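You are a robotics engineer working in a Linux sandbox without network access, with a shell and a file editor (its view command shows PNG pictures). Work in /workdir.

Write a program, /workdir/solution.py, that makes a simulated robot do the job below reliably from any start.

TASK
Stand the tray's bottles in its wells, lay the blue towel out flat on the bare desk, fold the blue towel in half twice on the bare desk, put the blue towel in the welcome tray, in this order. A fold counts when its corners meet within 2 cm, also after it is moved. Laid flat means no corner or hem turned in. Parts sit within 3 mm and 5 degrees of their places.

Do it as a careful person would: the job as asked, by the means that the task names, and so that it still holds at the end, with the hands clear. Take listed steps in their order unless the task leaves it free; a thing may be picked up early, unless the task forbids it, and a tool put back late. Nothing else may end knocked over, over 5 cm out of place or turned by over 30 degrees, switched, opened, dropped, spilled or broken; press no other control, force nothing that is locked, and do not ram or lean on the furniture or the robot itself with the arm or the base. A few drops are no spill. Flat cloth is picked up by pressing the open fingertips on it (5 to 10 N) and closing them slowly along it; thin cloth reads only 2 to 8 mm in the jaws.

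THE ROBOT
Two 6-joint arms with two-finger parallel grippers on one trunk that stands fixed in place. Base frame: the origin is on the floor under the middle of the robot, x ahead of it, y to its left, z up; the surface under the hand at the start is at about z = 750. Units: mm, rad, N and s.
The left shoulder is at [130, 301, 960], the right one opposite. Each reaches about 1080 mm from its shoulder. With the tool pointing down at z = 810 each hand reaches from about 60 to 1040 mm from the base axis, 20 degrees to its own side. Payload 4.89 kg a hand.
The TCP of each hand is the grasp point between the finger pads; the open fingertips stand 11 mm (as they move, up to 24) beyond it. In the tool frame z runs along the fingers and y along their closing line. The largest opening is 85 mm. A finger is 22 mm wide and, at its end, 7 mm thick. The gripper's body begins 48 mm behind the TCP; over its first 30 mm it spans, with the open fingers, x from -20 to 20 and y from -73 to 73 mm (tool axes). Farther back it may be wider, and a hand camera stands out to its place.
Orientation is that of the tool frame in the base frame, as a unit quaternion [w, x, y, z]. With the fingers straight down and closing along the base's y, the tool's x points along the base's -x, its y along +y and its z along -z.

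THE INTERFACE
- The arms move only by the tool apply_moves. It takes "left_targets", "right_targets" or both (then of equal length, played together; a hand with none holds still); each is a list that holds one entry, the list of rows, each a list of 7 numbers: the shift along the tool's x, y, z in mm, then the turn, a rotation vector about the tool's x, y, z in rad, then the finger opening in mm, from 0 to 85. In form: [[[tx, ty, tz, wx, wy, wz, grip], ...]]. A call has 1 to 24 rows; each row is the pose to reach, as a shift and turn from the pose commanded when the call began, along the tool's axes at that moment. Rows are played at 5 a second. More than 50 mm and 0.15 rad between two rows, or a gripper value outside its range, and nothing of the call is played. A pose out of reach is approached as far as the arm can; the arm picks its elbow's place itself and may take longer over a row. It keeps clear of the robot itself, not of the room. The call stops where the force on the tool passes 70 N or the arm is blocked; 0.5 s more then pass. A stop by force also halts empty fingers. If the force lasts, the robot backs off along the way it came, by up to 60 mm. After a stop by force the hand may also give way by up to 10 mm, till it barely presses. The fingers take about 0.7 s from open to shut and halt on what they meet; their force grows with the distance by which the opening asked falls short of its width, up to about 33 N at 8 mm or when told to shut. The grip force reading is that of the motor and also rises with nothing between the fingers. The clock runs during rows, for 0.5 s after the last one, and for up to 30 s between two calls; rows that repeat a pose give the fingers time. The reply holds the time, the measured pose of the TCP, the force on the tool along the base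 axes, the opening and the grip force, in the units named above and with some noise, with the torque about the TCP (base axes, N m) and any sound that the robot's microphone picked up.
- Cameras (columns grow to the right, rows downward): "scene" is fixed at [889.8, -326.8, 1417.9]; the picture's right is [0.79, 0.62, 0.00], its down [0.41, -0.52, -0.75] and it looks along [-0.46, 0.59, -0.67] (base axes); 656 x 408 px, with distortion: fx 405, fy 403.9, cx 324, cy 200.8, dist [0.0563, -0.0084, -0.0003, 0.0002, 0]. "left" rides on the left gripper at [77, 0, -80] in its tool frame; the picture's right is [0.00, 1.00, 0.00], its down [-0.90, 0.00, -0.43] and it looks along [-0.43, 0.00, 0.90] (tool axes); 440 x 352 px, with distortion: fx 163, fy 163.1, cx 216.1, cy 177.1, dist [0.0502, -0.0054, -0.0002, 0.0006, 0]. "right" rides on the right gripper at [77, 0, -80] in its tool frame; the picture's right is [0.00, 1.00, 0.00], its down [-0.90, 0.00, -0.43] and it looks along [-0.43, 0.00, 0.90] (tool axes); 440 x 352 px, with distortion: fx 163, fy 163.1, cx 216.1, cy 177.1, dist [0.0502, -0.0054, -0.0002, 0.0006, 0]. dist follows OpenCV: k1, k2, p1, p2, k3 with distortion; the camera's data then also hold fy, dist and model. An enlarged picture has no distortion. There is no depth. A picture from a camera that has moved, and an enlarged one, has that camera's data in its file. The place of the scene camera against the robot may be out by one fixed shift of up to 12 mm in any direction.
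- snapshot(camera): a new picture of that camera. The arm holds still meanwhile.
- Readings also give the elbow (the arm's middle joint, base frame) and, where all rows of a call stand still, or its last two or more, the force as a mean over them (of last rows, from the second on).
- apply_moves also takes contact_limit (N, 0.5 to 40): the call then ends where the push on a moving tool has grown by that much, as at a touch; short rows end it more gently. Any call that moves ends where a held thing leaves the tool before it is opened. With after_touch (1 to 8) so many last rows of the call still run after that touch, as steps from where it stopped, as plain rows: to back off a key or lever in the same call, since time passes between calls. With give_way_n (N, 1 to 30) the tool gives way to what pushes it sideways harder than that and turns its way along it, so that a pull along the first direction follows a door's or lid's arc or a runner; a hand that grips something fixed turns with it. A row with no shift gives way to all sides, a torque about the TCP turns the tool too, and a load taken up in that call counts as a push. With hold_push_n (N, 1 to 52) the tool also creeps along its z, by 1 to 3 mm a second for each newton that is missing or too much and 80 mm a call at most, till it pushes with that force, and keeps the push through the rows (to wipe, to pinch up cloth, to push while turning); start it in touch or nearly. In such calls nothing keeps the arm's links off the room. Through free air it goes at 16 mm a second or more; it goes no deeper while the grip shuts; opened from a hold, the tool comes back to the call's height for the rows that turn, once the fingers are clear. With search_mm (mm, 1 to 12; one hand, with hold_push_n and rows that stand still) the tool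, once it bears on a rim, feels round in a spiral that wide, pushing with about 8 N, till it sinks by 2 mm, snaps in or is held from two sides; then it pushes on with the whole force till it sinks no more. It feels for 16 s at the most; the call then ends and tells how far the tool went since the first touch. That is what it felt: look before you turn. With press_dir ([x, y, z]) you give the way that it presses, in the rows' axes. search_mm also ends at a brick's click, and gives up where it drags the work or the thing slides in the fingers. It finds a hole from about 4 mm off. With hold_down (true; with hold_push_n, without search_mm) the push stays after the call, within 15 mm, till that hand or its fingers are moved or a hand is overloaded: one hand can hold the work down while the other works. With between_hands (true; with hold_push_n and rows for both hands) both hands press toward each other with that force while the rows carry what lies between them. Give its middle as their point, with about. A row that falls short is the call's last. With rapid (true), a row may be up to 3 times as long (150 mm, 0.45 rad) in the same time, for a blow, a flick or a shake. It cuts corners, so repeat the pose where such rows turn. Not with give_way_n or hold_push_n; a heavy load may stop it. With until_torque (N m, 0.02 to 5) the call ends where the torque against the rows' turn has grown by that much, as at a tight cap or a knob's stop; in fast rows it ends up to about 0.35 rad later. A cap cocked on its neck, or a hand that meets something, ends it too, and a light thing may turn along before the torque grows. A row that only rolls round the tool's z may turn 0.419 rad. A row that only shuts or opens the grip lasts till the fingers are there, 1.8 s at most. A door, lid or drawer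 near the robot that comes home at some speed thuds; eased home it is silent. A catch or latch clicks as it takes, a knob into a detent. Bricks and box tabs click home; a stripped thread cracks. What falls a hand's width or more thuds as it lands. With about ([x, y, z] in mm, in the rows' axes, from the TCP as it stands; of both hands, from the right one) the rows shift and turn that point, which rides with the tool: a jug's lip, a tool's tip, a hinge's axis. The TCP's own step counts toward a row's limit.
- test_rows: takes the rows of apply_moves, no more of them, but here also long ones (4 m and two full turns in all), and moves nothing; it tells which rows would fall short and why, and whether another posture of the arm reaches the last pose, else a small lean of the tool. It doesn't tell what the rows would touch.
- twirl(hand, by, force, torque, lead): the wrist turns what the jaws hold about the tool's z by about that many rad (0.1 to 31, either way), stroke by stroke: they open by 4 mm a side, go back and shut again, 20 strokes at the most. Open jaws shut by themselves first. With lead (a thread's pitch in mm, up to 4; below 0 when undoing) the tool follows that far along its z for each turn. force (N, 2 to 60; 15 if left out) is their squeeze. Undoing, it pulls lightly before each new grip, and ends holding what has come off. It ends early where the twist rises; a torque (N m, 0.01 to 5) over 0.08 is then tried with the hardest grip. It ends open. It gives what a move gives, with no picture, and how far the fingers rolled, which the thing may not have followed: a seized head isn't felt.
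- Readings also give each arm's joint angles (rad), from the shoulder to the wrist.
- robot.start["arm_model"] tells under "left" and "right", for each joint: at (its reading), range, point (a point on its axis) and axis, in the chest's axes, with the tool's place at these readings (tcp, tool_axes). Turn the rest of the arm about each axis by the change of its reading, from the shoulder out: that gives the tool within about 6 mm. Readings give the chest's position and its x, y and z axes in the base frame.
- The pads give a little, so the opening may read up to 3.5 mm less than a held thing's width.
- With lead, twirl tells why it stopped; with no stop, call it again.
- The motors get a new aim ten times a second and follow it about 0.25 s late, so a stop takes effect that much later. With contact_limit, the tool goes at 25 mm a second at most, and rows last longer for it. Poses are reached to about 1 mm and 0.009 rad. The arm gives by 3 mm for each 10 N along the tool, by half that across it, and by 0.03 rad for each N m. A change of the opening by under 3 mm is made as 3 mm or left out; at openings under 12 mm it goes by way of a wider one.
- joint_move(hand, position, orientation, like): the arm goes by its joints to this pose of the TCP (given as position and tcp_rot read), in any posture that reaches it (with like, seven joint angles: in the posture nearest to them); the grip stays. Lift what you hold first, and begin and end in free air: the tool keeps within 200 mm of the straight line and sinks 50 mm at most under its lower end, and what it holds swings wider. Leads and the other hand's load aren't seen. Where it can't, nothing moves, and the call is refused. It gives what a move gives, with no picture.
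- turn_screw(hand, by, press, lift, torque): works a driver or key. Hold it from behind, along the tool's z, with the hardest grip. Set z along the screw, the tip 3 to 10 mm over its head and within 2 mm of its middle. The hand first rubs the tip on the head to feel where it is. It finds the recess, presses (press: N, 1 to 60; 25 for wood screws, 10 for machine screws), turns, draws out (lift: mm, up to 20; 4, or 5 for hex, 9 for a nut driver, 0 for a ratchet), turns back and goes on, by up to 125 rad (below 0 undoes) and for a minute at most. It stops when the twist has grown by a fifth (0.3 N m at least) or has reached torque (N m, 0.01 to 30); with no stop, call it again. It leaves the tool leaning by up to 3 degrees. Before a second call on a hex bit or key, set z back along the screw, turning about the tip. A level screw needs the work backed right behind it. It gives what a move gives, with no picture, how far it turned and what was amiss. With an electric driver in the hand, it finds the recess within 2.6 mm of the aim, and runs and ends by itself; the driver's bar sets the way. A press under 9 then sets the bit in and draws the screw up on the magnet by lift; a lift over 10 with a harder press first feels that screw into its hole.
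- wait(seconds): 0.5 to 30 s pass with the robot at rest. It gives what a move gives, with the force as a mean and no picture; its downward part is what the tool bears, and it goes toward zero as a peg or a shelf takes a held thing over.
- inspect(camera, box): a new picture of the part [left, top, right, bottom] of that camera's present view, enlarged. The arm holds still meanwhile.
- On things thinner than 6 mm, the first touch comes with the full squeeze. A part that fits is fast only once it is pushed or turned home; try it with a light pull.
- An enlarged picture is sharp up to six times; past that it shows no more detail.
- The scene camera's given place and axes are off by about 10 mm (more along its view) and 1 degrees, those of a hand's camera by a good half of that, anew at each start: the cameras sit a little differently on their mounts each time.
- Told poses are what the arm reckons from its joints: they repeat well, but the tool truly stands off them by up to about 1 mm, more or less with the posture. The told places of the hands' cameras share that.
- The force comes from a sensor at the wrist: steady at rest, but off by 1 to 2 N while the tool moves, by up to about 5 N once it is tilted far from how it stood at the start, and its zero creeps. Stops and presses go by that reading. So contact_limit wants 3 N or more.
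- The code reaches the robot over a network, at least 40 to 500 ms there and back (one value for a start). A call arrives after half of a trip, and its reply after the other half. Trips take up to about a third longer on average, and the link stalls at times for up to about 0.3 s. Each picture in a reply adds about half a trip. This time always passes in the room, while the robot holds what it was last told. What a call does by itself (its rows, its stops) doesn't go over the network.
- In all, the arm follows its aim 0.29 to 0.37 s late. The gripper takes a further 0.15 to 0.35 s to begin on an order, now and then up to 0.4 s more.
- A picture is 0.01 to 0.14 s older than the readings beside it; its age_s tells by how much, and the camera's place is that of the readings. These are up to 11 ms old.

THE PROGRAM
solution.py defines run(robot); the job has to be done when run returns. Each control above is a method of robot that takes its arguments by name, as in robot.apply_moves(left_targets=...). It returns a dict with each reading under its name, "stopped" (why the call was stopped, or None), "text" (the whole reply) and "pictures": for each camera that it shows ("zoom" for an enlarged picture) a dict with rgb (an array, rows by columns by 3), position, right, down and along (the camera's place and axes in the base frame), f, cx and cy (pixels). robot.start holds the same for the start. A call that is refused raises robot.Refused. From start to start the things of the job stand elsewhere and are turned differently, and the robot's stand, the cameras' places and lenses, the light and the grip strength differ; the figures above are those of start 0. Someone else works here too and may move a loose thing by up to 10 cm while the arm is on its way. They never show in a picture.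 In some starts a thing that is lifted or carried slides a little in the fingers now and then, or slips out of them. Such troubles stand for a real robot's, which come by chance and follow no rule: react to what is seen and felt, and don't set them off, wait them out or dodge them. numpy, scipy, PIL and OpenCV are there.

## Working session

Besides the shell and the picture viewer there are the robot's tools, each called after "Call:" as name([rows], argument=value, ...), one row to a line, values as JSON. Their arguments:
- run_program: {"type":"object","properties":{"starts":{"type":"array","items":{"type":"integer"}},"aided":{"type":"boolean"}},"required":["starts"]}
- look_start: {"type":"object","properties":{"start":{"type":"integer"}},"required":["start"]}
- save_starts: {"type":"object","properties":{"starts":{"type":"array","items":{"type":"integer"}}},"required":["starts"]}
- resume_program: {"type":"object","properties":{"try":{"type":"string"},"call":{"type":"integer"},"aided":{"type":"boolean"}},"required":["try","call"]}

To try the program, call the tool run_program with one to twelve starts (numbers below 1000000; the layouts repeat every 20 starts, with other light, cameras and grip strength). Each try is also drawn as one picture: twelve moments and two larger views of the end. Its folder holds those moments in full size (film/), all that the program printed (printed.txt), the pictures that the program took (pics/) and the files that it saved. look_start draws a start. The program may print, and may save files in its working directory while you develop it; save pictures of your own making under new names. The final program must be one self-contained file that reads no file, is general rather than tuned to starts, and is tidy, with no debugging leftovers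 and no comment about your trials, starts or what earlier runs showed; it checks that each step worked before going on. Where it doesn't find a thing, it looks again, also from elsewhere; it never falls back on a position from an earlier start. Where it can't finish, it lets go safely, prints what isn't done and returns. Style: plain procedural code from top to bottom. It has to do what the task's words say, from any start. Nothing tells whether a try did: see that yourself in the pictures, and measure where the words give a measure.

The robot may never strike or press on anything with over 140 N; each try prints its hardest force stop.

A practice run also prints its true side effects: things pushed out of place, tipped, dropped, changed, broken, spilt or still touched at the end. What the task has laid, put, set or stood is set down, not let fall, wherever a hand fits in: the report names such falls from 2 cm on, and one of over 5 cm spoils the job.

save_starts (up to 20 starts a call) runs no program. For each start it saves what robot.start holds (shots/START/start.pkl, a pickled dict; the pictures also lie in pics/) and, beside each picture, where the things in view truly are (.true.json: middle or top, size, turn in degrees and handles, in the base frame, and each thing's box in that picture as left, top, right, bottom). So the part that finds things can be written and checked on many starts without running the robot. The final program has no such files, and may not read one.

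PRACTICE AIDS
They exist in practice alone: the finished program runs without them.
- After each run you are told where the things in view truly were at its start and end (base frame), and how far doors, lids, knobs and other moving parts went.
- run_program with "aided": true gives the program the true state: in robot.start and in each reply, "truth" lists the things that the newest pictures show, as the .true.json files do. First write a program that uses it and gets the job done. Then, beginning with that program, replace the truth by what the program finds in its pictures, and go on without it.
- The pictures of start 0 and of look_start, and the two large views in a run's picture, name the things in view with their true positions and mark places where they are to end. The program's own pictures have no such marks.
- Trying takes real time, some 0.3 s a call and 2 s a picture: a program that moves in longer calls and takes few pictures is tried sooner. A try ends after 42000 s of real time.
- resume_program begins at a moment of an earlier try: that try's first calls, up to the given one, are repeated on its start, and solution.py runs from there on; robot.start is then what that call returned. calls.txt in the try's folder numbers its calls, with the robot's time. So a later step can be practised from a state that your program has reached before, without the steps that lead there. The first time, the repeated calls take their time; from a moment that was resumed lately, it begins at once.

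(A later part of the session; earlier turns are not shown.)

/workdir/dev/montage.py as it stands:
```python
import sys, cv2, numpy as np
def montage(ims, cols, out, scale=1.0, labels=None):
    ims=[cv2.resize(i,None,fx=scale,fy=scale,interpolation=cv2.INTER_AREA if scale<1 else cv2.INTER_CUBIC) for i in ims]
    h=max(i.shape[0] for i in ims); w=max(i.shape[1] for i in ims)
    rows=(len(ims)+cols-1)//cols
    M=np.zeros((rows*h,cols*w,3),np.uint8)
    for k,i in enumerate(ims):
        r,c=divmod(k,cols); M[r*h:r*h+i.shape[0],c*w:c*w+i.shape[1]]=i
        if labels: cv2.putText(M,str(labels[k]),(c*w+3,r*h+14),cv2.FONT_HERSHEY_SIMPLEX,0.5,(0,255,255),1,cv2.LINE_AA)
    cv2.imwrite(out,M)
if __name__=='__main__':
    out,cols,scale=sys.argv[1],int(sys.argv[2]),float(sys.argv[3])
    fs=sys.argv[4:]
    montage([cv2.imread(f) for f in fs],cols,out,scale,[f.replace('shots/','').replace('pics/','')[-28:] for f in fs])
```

View /workdir/view/scenes.png

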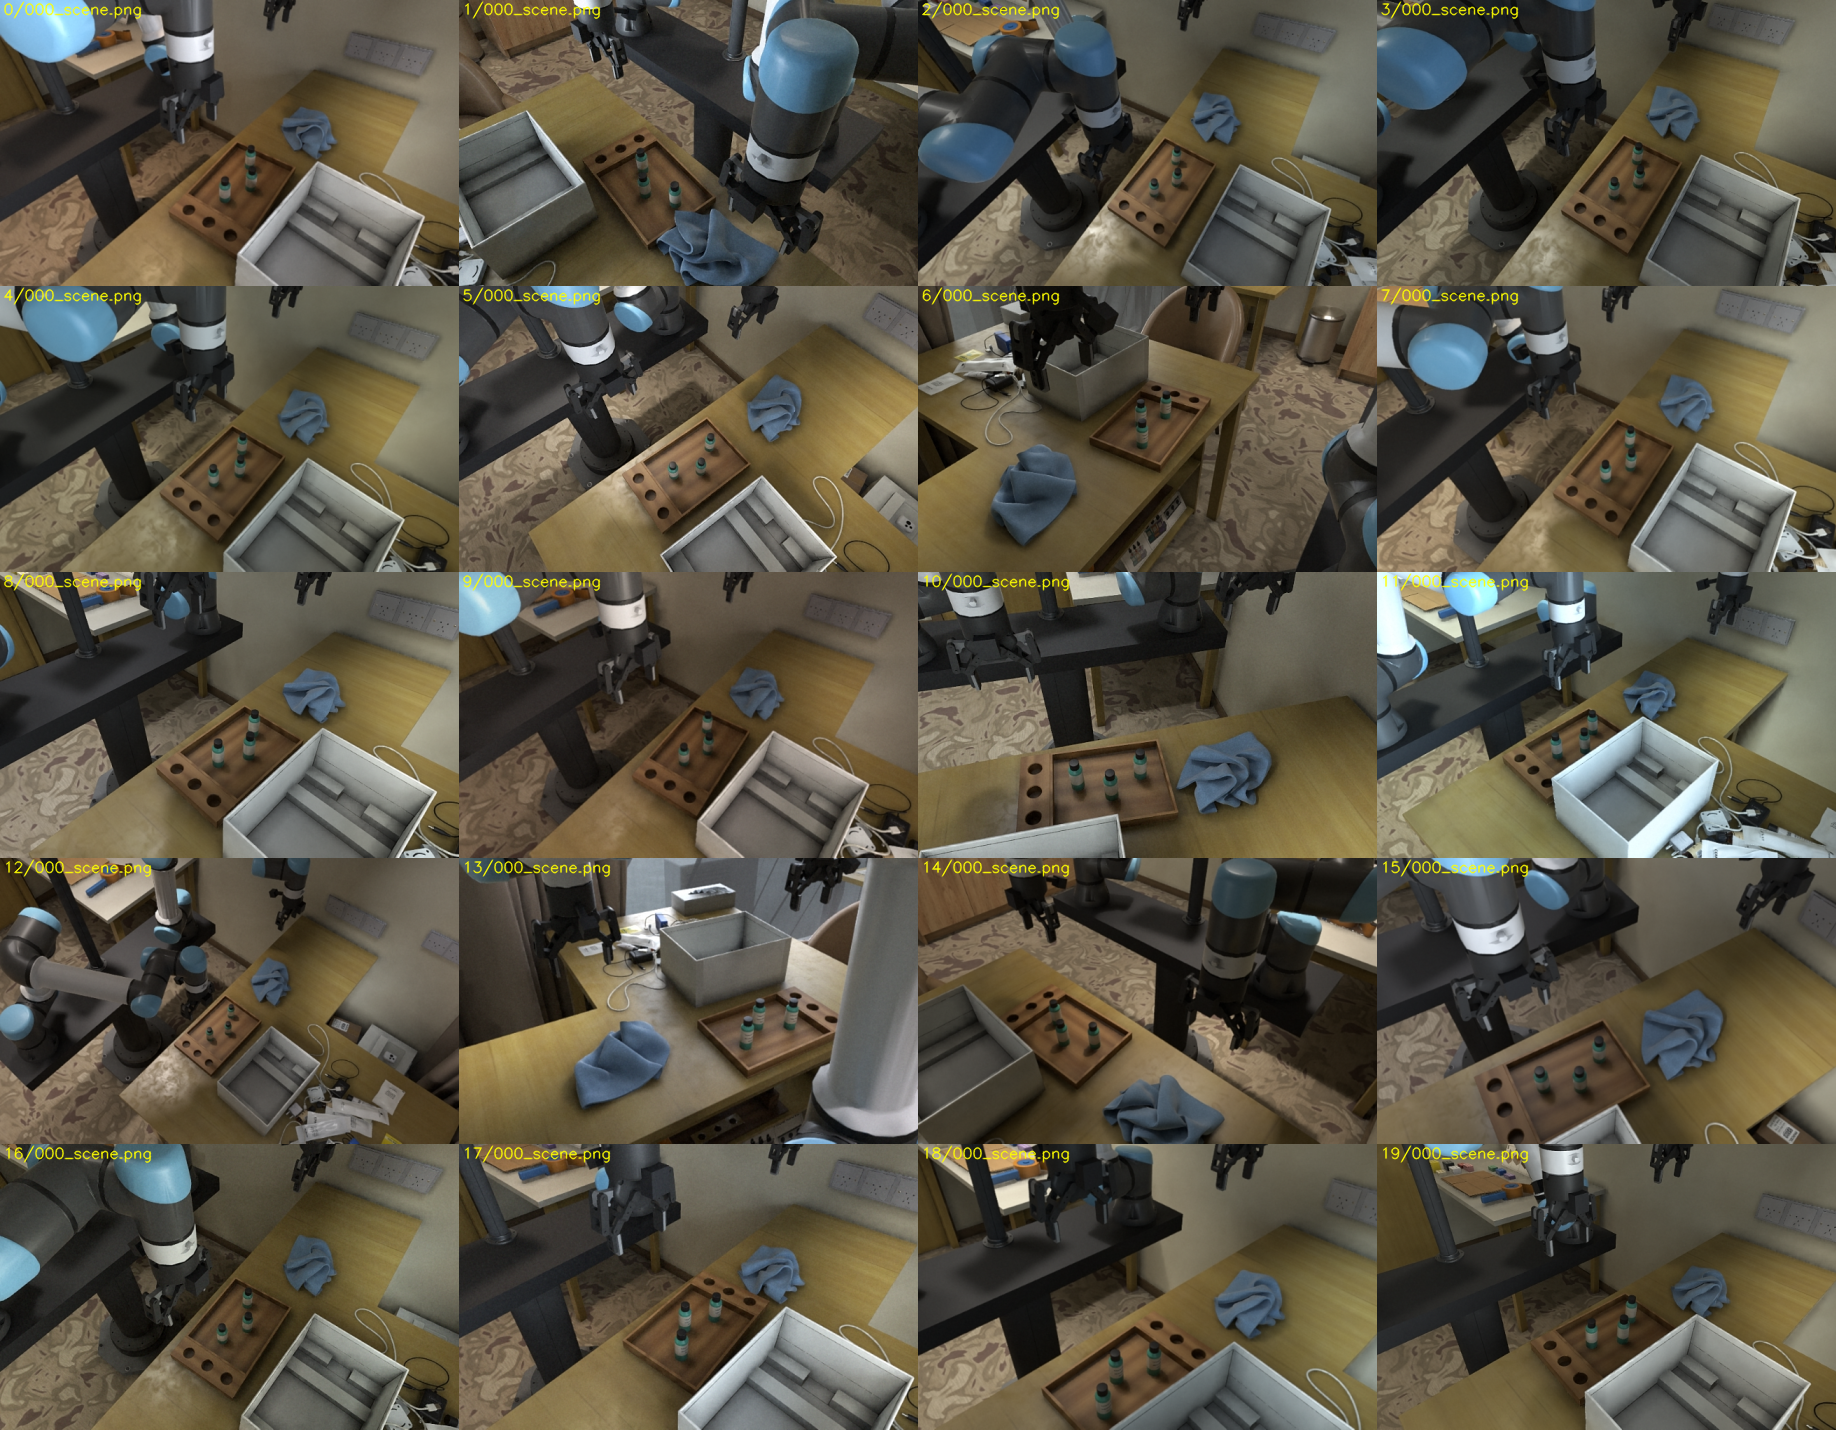

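View /workdir/view/lefts.png

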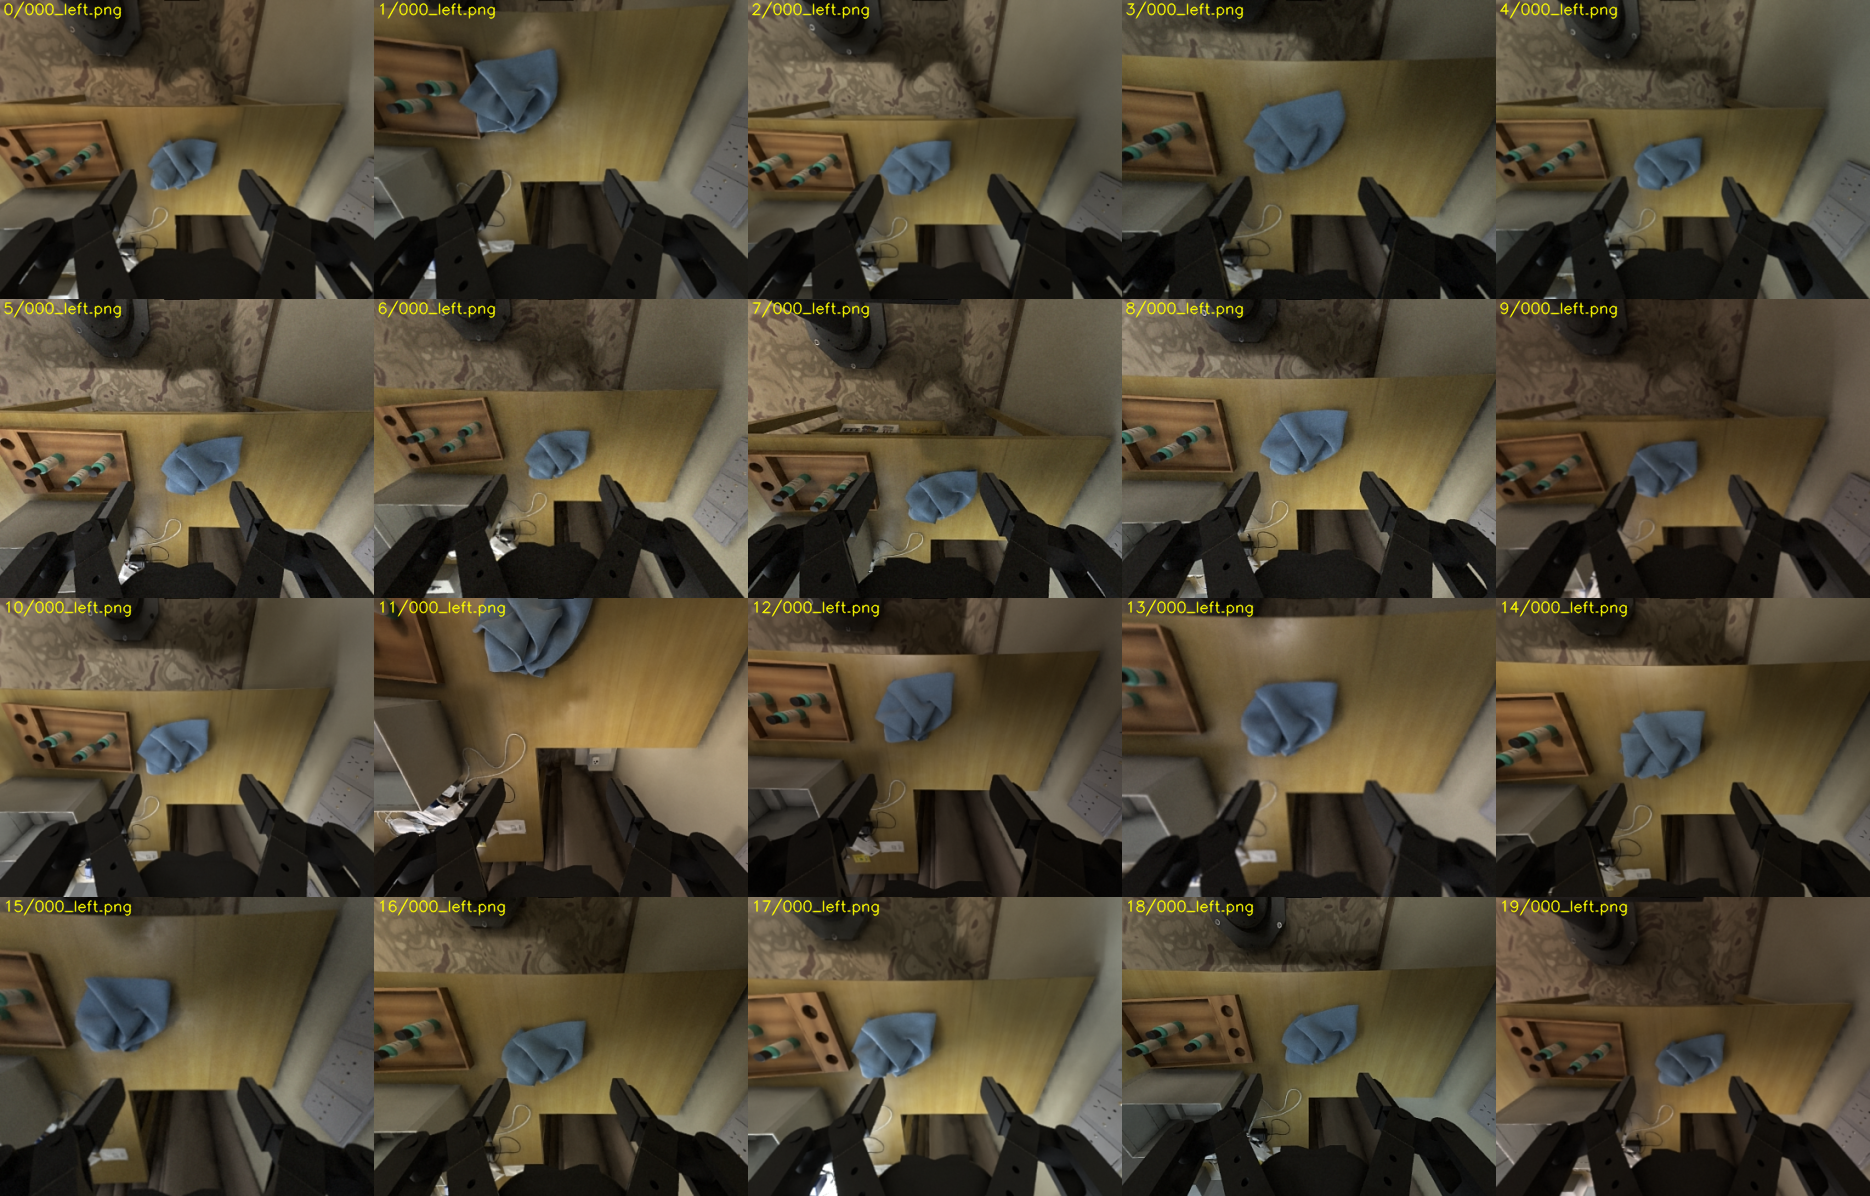

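View /workdir/view/rights.png

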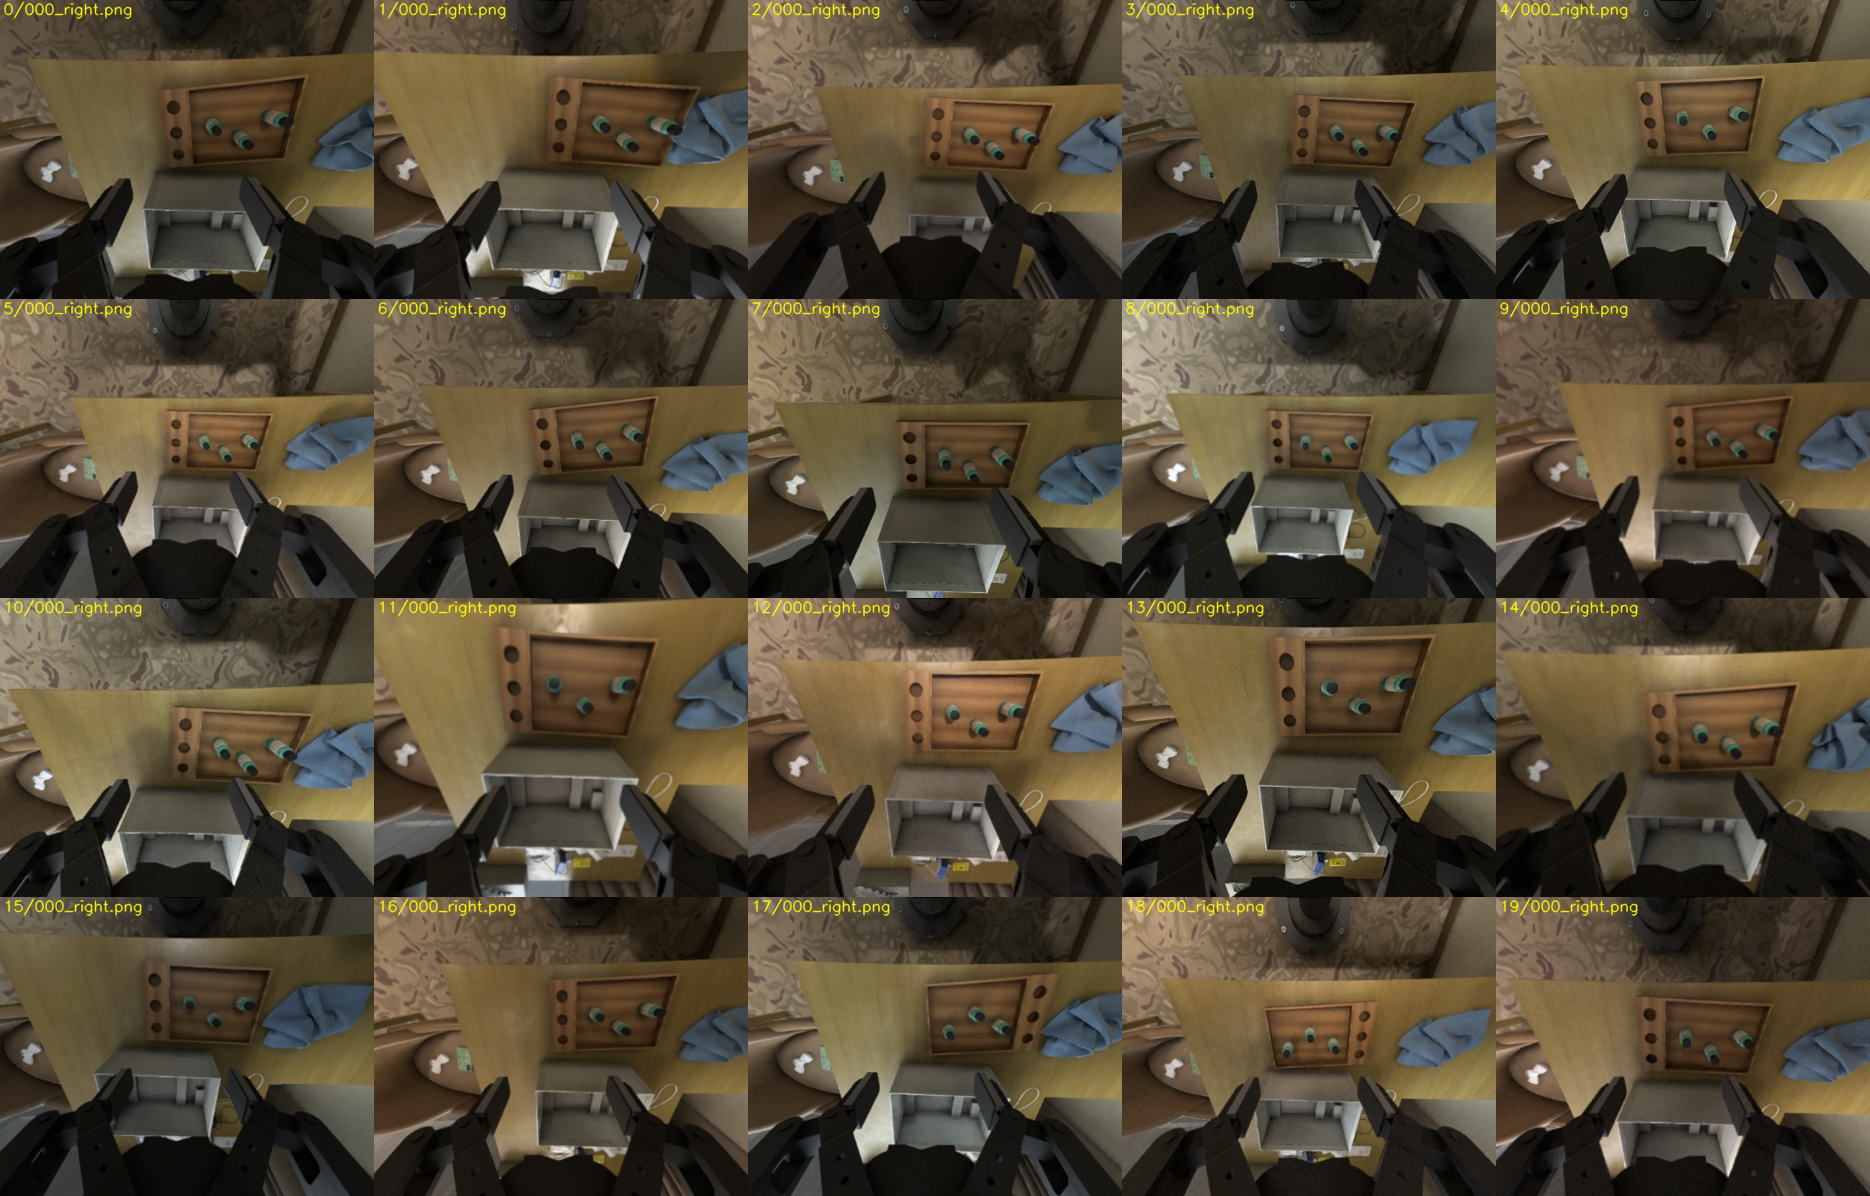

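```bash
cd /workdir; cat > dev/base.py <<'E'
import time, pickle
import numpy as np
import cv2
from scipy.spatial.transform import Rotation as Rot

HANDS = ("left", "right")
S = {}

def rz(a):
    return Rot.from_rotvec([0, 0, a]).as_matrix()

def rot(v):
    return Rot.from_rotvec(v).as_matrix()

DOWN = np.diag([-1.0, 1.0, -1.0])

def down(yaw=0.0, pitch=0.0, roll=0.0):
    return rz(yaw) @ rot([0, pitch, 0]) @ rot([roll, 0, 0]) @ DOWN

def note(reply):
    for h in HANDS:
        if h + "_position" in reply:
            w, x, y, z = reply[h + "_tcp_rot"]
            S[h]["p"] = np.array(reply[h + "_position"], float)
            S[h]["R"] = Rot.from_quat([x, y, z, w]).as_matrix()
            S[h]["open"] = reply[h + "_opening"]
            S[h]["F"] = np.array(reply[h + "_force"], float)
    S["last"] = reply
    if reply.get("truth"):
        S["truth"] = reply["truth"]
    return reply

def init(robot):
    S["robot"] = robot
    for h in HANDS:
        S[h] = {"grip": 85.0}
    note(robot.start)
    for h in HANDS:
        S[h]["grip"] = 0.0 if S[h]["open"] < 12 else min(85.0, S[h]["open"])
    S["t0"] = time.time()

def play(paths, **kw):
    """paths: hand -> list of (p, R, grip), one per row"""
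    n = len(next(iter(paths.values())))
    for i in range(0, n, 24):
        args = {}
        for h, path in paths.items():
            p0, R0 = S[h]["p"], S[h]["R"]
            rows = [[*map(float, R0.T @ (p - p0)), *map(float, Rot.from_matrix(R0.T @ R).as_rotvec()), float(g)] for p, R, g in path[i:i + 24]]
            args[h + "_targets"] = [rows]
            S[h]["grip"] = rows[-1][6]
        r = note(S["robot"].apply_moves(**args, **kw))
        if r["stopped"]:
            break
    return r

def route(legs, speed=200.0, turn=0.65, hold=0, **kw):
    """legs: hand -> list of (p, R, grip) with None for unchanged."""
    cur = {h: (S[h]["p"], S[h]["R"], S[h]["grip"]) for h in legs}
    paths = {h: [] for h in legs}
    for k in range(len(next(iter(legs.values())))):
        nxt, n = {}, 1
        for h in legs:
            p, R, g = legs[h][k]
            nxt[h] = (cur[h][0] if p is None else np.array(p, float), cur[h][1] if R is None else R, cur[h][2] if g is None else g)
            ang = Rot.from_matrix(cur[h][1].T @ nxt[h][1]).magnitude()
            n = max(n, int(np.ceil(np.linalg.norm(nxt[h][0] - cur[h][0]) / (speed / 5))), int(np.ceil(ang / (turn / 5))))
        for h in legs:
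            v = Rot.from_matrix(cur[h][1].T @ nxt[h][1]).as_rotvec()
            for i in range(1, n + 1):
                paths[h].append((cur[h][0] + (nxt[h][0] - cur[h][0]) * i / n, cur[h][1] @ rot(v * i / n), nxt[h][2]))
        cur = nxt
    for h in legs:
        paths[h] += [paths[h][-1]] * hold
    return play(paths, **kw)

def go(h, p=None, R=None, g=None, **kw):
    return route({h: [(p, R, g)]}, **kw)

def show(tag):
    r = S["last"]
    print(f"[{tag}] t={r['t']} real={time.time()-S['t0']:.0f} stop={r['stopped']}", *[f"| {h} p={S[h]['p'].round(1)} o={S[h]['open']} F={S[h]['F']}" for h in HANDS])

def truth(name):
    return [t for t in S["truth"] if t["name"] == name]

def towel(tag=""):
    t = truth("blue towel")
    if t:
        t = t[0]
        print("  towel", tag, {k: v for k, v in t.items() if k not in ("name", "box", "boxes", "corners")})
        return t

def snap(cam):
    return note(S["robot"].snapshot(camera=cam))["pictures"][cam]

def zoom(cam, box):
    return note(S["robot"].inspect(camera=cam, box=[float(b) for b in box]))["pictures"]["zoom"]
E
cat > dev/e1.py <<'E'
def run(robot):
    init(robot)
    print(robot.start["truth"])
    t = towel()
    c = np.array(t["centre"])
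    r = go("left", [c[0]-40, c[1], 960], down(0, 0.44))
    show("above"); print(r["text"]); print(r.keys(), r["pictures"].keys())
    p = snap("left"); print(S["last"]["text"]); show("snap")
    z = zoom("left", [110, 88, 330, 264]); print({k: (v.shape if k == "rgb" else v) for k, v in z.items()}); show("zoom"); print(S["last"]["text"])
    z = zoom("left", [0, 0, 440, 352]); print({k: (v.shape if k == "rgb" else v) for k, v in z.items()}); show("zoom")
    tr = truth("welcome tray")[0]["centre"]
    go("right", [tr[0], tr[1]-100, 940], down(0, 0.0)); show("r")
    z = zoom("right", [110, 40, 330, 216])
    z = zoom("right", [150, 80, 290, 192])
    oc = np.array(t["own_corners"])
    k = oc[3]
    d = c - k; d[2] = 0; d /= np.linalg.norm(d)
    q = k + 20 * d
    go("left", [q[0], q[1], 830], down(0), 45); show("over")
    snap("left")
    r = go("left", [q[0], q[1], 750], speed=25, contact_limit=5); show("touch"); print(r["text"])
    snap("left")
    p, R = S["left"]["p"], S["left"]["R"]
    r = play({"left": [(p, R, 45)] * 3 + [(p, R, g) for g in np.linspace(42, 0, 12)] + [(p, R, 0)] * 2}, hold_push_n=7); show("pinch"); print(r["text"])
    snap("left"); towel()
    go("left", p + [0, 0, 60], speed=100); show("lift"); snap("left"); snap("scene"); towel()
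    go("left", [c[0], c[1]+50, 1230], speed=200); show("lift"); snap("left"); snap("scene"); towel()
    go("right", [c[0], c[1]-330, 1000], down(np.pi/2, -1.1)); show("look")
    snap("right"); towel()
    zoom("right", [110, 20, 330, 280])
E
cat > dev/mk.sh <<'E'
#!/bin/bash
cd /workdir; cat "$@" > solution.py; python3 -m py_compile solution.py && echo built
E
chmod +x dev/mk.sh; dev/mk.sh dev/base.py dev/e1.py
```

```text
built
```

Call:
run_program(starts=[0], aided=true)

```text
start 0: the program crashed; ended at 3 s after 2 calls; force stops 0; side effects: none; picture: runs/002_start0/film.png
truly, at the start (base frame, mm): welcome tray middle [592.0, 103.0, 764.0], turned -86.0 degrees; mouthwash bottle middle [565.0, 206.0, 798.0], turned -86.0 degrees; mouthwash bottle middle [615.0, 138.0, 798.0], turned -86.0 degrees; mouthwash bottle middle [580.0, 63.0, 798.0], turned -86.0 degrees; blue towel middle [641.0, 472.0, 771.0], its own corners [[656.0, 516.0, 753.0], [717.0, 399.0, 753.0], [638.0, 362.0, 753.0], [549.0, 562.0, 753.0]], 29% lying open; bare desk top [665.0, 294.0, 750.0], turned -90.0 degrees; welcome tray top [590.0, 136.0, 756.0], turned -86.0 degrees; white box middle [863.0, 50.0, 825.0], turned -93.0 degrees
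truly, at the end (base frame, mm): welcome tray middle [592.0, 103.0, 764.0], turned -86.0 degrees; mouthwash bottle middle [565.0, 206.0, 798.0], turned -86.0 degrees; mouthwash bottle middle [615.0, 138.0, 798.0], turned -86.0 degrees; mouthwash bottle middle [580.0, 63.0, 798.0], turned -86.0 degrees; blue towel middle [641.0, 472.0, 771.0], its own corners [[656.0, 516.0, 753.0], [717.0, 399.0, 753.0], [638.0, 362.0, 753.0], [549.0, 562.0, 753.0]], 29% lying open; bare desk top [665.0, 294.0, 750.0], turned -90.0 degrees; welcome tray top [590.0, 136.0, 756.0], turned -86.0 degrees; white box middle [863.0, 50.0, 825.0], turned -93.0 degrees
 'size': [1260.0, 426.0], 'yaw': -90.0}, {'name': 'welcome tray', 'top': [590.0, 136.0, 756.0], 'size': [248.0, 194.0], 'yaw': -86.0}, {'name': 'white box', 'centre': [863.0, 50.0, 825.0], 'size': [314.0, 234.0, 150.0], 'yaw': -93.0, 'tilt': 0, 'foot_top_z': [750.0, 900.0]}]
  towel  {'centre': [641.0, 472.0, 771.0], 'top_z': 827.0, 'own_corners': [[656.0, 516.0, 753.0], [717.0, 399.0, 753.0], [638.0, 362.0, 753.0], [549.0, 562.0, 753.0]], 'lies_open': 0.29}
[above] t=2.1 real=1 stop=None | left p=[601.8 471.6 959.4] o=85.1 F=[-0.1 -0.5 -0.7] | right p=[ 561.1   -7.2 1051.2] o=85.1 F=[ 0.5  0.3 -0.3]
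t: 2.1
left_position: [601.8, 471.6, 959.4]
left_tcp_rot: [-0.219, 0.0, 0.976, 0.0]
left_force: [-0.1, -0.5, -0.7]
left_wrist_torque: [0.05, 0.07, -0.01]
left_opening: 85.1
left_gripper_force: 0.2
left_joint angles: [-0.288, 0.415, 0.0, 1.491, 1.48, 1.693, -0.262]
left_elbow: [227.1, 462.0, 1349.1]
right_position: [561.1, -7.2, 1051.2]
right_tcp_rot: [0.001, 0.001, 1.0, 0.001]
right_force: [0.5, 0.3, -0.3]
right_wrist_torque: [-0.05, 0.06, 0.0]
right_opening: 85.1
right_gripper_force: 0.0
right_joint angles: [0.482, 0.356, 0.0, 1.382, 1.74, 1.569, 0.483]
right_elbow: [187.7, -345.1, 1358.2]
left joints allow a turn about the tool's z of: [2.793, -3.316]
chest position: [0.1, 0.0, 960.0]
chest axes: [[1.0, -0.0003, -0.0002], [0.0003, 1.0, -0.0001], [0.0002, 0.0001, 1.0]]
dict_keys(['stopped', 'text', 't', 'left_position', 'left_tcp_rot', 'left_force', 'left_wrist_torque', 'left_opening', 'left_gripper_force', 'left_joint angles', 'left_elbow', 'right_position', 'right_tcp_rot', 'right_force', 'right_wrist_torque', 'right_opening', 'right_gripper_force', 'right_joint angles', 'right_elbow', "left joints allow a turn about the tool's z of", 'chest position', 'chest axes', 'truth', 'pictures']) dict_keys([])
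taken
Traceback (most recent call last):
  File "solution.py", line 106, in run
    p = snap("left"); print(S["last"]["text"]); show("snap")
                                                ~~~~^^^^^^^^
  File "solution.py", line 82, in show
    print(f"[{tag}] t={r['t']} real={time.time()-S['t0']:.0f} stop={r['stopped']}", *[f"| {h} p={S[h]['p'].round(1)} o={S[h]['open']} F={S[h]['F']}" for h in HANDS])
                       ~^^^^^
KeyError: 't'
```

```bash
cd /workdir; sed -i "s/t={r\['t'\]}/t={r.get('t')}/" dev/base.py; dev/mk.sh dev/base.py dev/e1.py
```

```text
built
```

Call:
run_program(starts=[0], aided=true)

```text
start 0: the program ran to its end; ended at 28 s after 22 calls; force stops 0; side effects: wel towel is still touched; picture: runs/003_start0/film.png
truly, at the start (base frame, mm): welcome tray middle [592.0, 103.0, 764.0], turned -86.0 degrees; mouthwash bottle middle [565.0, 206.0, 798.0], turned -86.0 degrees; mouthwash bottle middle [615.0, 138.0, 798.0], turned -86.0 degrees; mouthwash bottle middle [580.0, 63.0, 798.0], turned -86.0 degrees; blue towel middle [641.0, 472.0, 771.0], its own corners [[656.0, 516.0, 753.0], [717.0, 399.0, 753.0], [638.0, 362.0, 753.0], [549.0, 562.0, 753.0]], 29% lying open; bare desk top [665.0, 294.0, 750.0], turned -90.0 degrees; welcome tray top [590.0, 136.0, 756.0], turned -86.0 degrees; white box middle [863.0, 50.0, 825.0], turned -93.0 degrees
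truly, at the end (base frame, mm): welcome tray middle [592.0, 103.0, 764.0], turned -86.0 degrees; mouthwash bottle middle [565.0, 206.0, 798.0], turned -86.0 degrees; mouthwash bottle middle [615.0, 138.0, 798.0], turned -86.0 degrees; mouthwash bottle middle [580.0, 63.0, 798.0], turned -86.0 degrees; blue towel middle [654.0, 518.0, 1027.0], its own corners [[723.0, 525.0, 965.0], [581.0, 515.0, 812.0], [626.0, 552.0, 907.0], [628.0, 554.0, 1143.0]], 13% lying open; bare desk top [665.0, 294.0, 750.0], turned -90.0 degrees; welcome tray top [590.0, 136.0, 756.0], turned -86.0 degrees; white box middle [863.0, 50.0, 825.0], turned -93.0 degrees; thick USB cable middle [970.0, 266.0, 759.0]
s allow a turn about the tool's z of: [2.443, -3.491]
chest position: [0.0, 0.0, 960.0]
chest axes: [[1.0, 0.0, -0.0001], [0.0, 1.0, 0.0], [0.0001, 0.0, 1.0]]
stopped in row 13 (left hand): the force on the tool changed by as much as was asked; the commanded pose now lies on the row's line, as far along as the tool got
[pinch] t=16.1 real=26 stop=None | left p=[563.6 547.8 780. ] o=4.5 F=[ 0.1 -1.   7.6] | right p=[590.7   3.5 940. ] o=85.1 F=[ 0.4  0.2 -0.6]
t: 16.1
left_position: [563.6, 547.8, 780.0]
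left_tcp_rot: [0.003, 0.001, 1.0, 0.001]
left_force: [0.1, -1.0, 7.6]
left_mean force: [-0.34, 0.51, 7.14]
left_wrist_torque: [0.03, -0.07, -0.03]
left_opening: 4.5
left_gripper_force: 32.6
left_joint angles: [-0.51, 0.436, 0.0, 2.107, 2.55, 1.569, -0.511]
left_elbow: [220.0, 502.0, 1344.9]
right_position: [590.7, 3.5, 940.0]
right_tcp_rot: [0.001, 0.001, 1.0, 0.001]
right_force: [0.4, 0.2, -0.6]
right_mean force: [0.12, 0.22, -0.38]
right_wrist_torque: [-0.05, 0.07, 0.0]
right_opening: 85.1
right_gripper_force: 0.0
right_joint angles: [0.475, 0.499, 0.0, 1.466, 1.969, 1.569, 0.475]
right_elbow: [238.2, -320.9, 1333.0]
left joints allow a turn about the tool's z of: [2.443, -3.491]
chest position: [-0.2, -0.1, 960.0]
chest axes: [[1.0, 0.0, 0.0001], [0.0, 1.0, 0.0002], [-0.0001, -0.0002, 1.0]]
  towel  {'centre': [640.0, 472.0, 770.0], 'top_z': 827.0, 'own_corners': [[656.0, 516.0, 753.0], [717.0, 399.0, 753.0], [638.0, 362.0, 753.0], [549.0, 549.0, 751.0]], 'lies_open': 0.28}
[lift] t=18.0 real=32 stop=None | left p=[563.1 547.7 836.2] o=4.5 F=[-0.5 -0.2 -0.7] | right p=[590.8   3.6 939.9] o=85.1 F=[ 0.   0.1 -0.1]
  towel  {'centre': [640.0, 473.0, 775.0], 'top_z': 827.0, 'own_corners': [[656.0, 516.0, 753.0], [717.0, 399.0, 753.0], [638.0, 362.0, 753.0], [550.0, 537.0, 753.0]], 'lies_open': 0.27}
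[lift] t=21.9 real=45 stop=None | left p=[ 641.   522.5 1228.9] o=4.5 F=[ 0.  -0.1 -0.7] | right p=[590.9   3.6 939.9] o=85.1 F=[-0.1  0.   0.3]
  towel  {'centre': [652.0, 517.0, 1027.0], 'top_z': 1218.0, 'own_corners': [[716.0, 521.0, 963.0], [578.0, 519.0, 813.0], [625.0, 552.0, 907.0], [628.0, 554.0, 1143.0]], 'lies_open': 0.13}
[look] t=26.6 real=59 stop=None | left p=[ 640.9  522.9 1229.4] o=4.5 F=[-0.7 -0.1 -0.7] | right p=[ 641.1  141.7 1001. ] o=85.1 F=[3.3 5.1 2.6]
  towel  {'centre': [653.0, 518.0, 1027.0], 'top_z': 1218.0, 'own_corners': [[722.0, 523.0, 964.0], [580.0, 517.0, 813.0], [626.0, 551.0, 906.0], [628.0, 554.0, 1143.0]], 'lies_open': 0.13}
```

```bash
cd /workdir; ls runs/003_start0 runs/003_start0/*/; cat runs/003_start0/calls.txt | cut -c1-200; grep -E "^\[|rgb|towel " runs/003_start0/printed.txt | cut -c1-420 | tail -n +2| head -14; python3 dev/montage.py view/a.png 4 1 runs/003_start0/pics/*.png
```

```text
runs/003_start0:
calls.txt
film
film.png
pics
printed.txt
solution.py

runs/003_start0/film/:
00_0s.png
01_5s.png
02_5s.png
03_11s.png
04_11s.png
05_16s.png
06_16s.png
07_19s.png
08_19s.png
09_23s.png
10_23s.png
11_28s.png

runs/003_start0/pics/:
000_left.json
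000_left.png
000_right.json
000_right.png
000_scene.json
000_scene.png
002_left.json
002_left.png
003_zoom.json
003_zoom.png
004_zoom.json
004_zoom.png
006_zoom.json
006_zoom.png
008_zoom.json
008_zoom.png
010_left.json
010_left.png
013_left.json
013_left.png
015_left.json
015_left.png
018_left.json
018_left.png
019_scene.json
019_scene.png
021_left.json
021_left.png
022_scene.json
022_scene.png
024_right.json
024_right.png
025_zoom.json
025_zoom.png
1 2.1 s apply_moves
2 2.3 s snapshot
3 2.7 s inspect
4 3.2 s inspect
5 4.8 s apply_moves
6 5.1 s inspect
7 5.5 s inspect
8 7.3 s apply_moves
9 7.6 s snapshot
10 11.2 s apply_moves
11 11.5 s snapshot
12 16.1 s apply_moves
13 16.4 s snapshot
14 18.0 s apply_moves
15 18.3 s snapshot
16 18.7 s snapshot
17 21.9 s apply_moves
18 22.2 s snapshot
19 22.6 s snapshot
20 26.6 s apply_moves
21 26.9 s snapshot
22 27.3 s inspect
  towel  {'centre': [641.0, 472.0, 771.0], 'top_z': 827.0, 'own_corners': [[656.0, 516.0, 753.0], [717.0, 399.0, 753.0], [638.0, 362.0, 753.0], [549.0, 562.0, 753.0]], 'lies_open': 0.29}
[above] t=2.1 real=1 stop=None | left p=[601.8 471.6 959.4] o=85.1 F=[-0.1 -0.5 -0.7] | right p=[ 561.1   -7.2 1051.2] o=85.1 F=[ 0.5  0.3 -0.3]
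[snap] t=None real=2 stop=None | left p=[601.8 471.6 959.4] o=85.1 F=[-0.1 -0.5 -0.7] | right p=[ 561.1   -7.2 1051.2] o=85.1 F=[ 0.5  0.3 -0.3]
{'position': array([ 566.6,  470.7, 1065.4]), 'right': array([3.e-04, 1.e+00, 1.e-04]), 'down': array([ 1.0e+00, -3.0e-04,  2.2e-03]), 'along': array([ 2.2e-03,  1.0e-04, -1.0e+00]), 'f': 329.6, 'cx': 212.7, 'cy': 177.3, 'age_s': 0.036, 'rgb': (351, 440, 3)}
[zoom] t=None real=2 stop=None | left p=[601.8 471.6 959.4] o=85.1 F=[-0.1 -0.5 -0.7] | right p=[ 561.1   -7.2 1051.2] o=85.1 F=[ 0.5  0.3 -0.3]
{'position': array([ 566.5,  470.7, 1065.5]), 'right': array([2.e-04, 1.e+00, 2.e-04]), 'down': array([ 1.0e+00, -2.0e-04,  2.3e-03]), 'along': array([ 2.3e-03,  2.0e-04, -1.0e+00]), 'f': 170.3, 'cx': 218.8, 'cy': 176.1, 'age_s': 0.041, 'rgb': (351, 440, 3)}
[zoom] t=None real=3 stop=None | left p=[601.8 471.6 959.4] o=85.1 F=[-0.1 -0.5 -0.7] | right p=[ 561.1   -7.2 1051.2] o=85.1 F=[ 0.5  0.3 -0.3]
[r] t=4.8 real=3 stop=None | left p=[601.  471.9 959.8] o=85.1 F=[-0.5 -0.9 -0.5] | right p=[590.7   3.6 940.2] o=85.1 F=[-0.7  0.4  0.5]
[over] t=7.3 real=6 stop=None | left p=[563.8 548.3 831.1] o=45.1 F=[-0.6 -0.3  0.2] | right p=[590.7   3.6 940. ] o=85.1 F=[-0.4  0.5 -0.2]
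[touch] t=11.2 real=11 stop=stopped in row 13 (left hand): the force on the tool changed by as much as was asked; the commanded pose now lies on the row's line, as far along as the tool got | left p=[563.6 547.8 778.3] o=45.1 F=[-0.4 -0.8  2.6] | right p=[590.9   3.6 939.9] o=85.1 F=[ 0.3  0.4 -0.5]
[pinch] t=16.1 real=26 stop=None | left p=[563.6 547.8 780. ] o=4.5 F=[ 0.1 -1.   7.6] | right p=[590.7   3.5 940. ] o=85.1 F=[ 0.4  0.2 -0.6]
  towel  {'centre': [640.0, 472.0, 770.0], 'top_z': 827.0, 'own_corners': [[656.0, 516.0, 753.0], [717.0, 399.0, 753.0], [638.0, 362.0, 753.0], [549.0, 549.0, 751.0]], 'lies_open': 0.28}
[lift] t=18.0 real=32 stop=None | left p=[563.1 547.7 836.2] o=4.5 F=[-0.5 -0.2 -0.7] | right p=[590.8   3.6 939.9] o=85.1 F=[ 0.   0.1 -0.1]
  towel  {'centre': [640.0, 473.0, 775.0], 'top_z': 827.0, 'own_corners': [[656.0, 516.0, 753.0], [717.0, 399.0, 753.0], [638.0, 362.0, 753.0], [550.0, 537.0, 753.0]], 'lies_open': 0.27}
```

View /workdir/runs/003_start0/film.png

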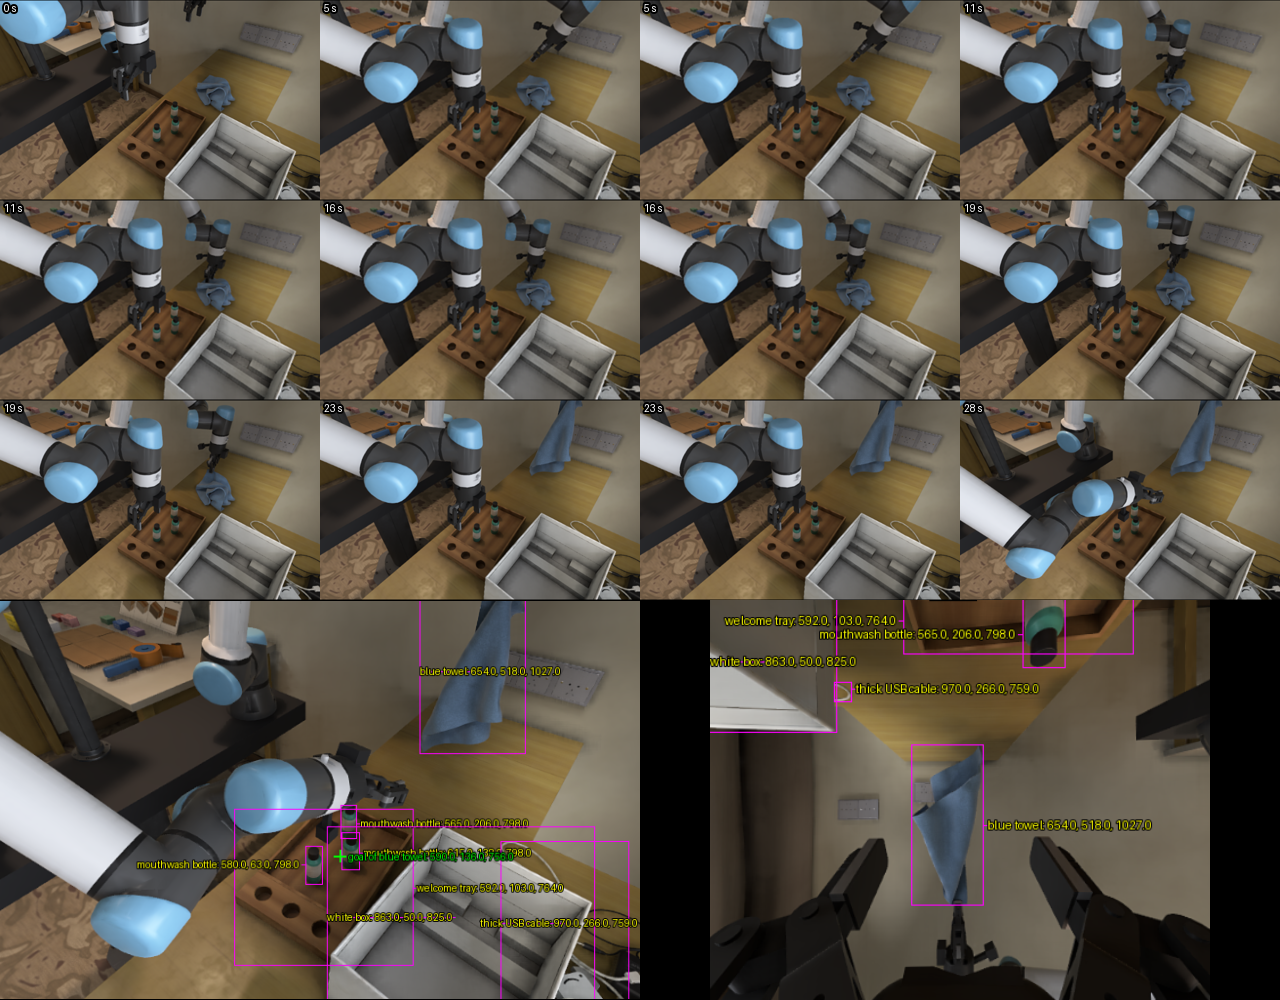

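```bash
cd /workdir; P=runs/003_start0/pics; python3 dev/montage.py view/a.png 3 1.4 $P/003_zoom.png $P/006_zoom.png $P/008_zoom.png $P/010_left.png $P/013_left.png $P/015_left.png $P/018_left.png $P/021_left.png $P/025_zoom.png
```

```text
(no output)
```

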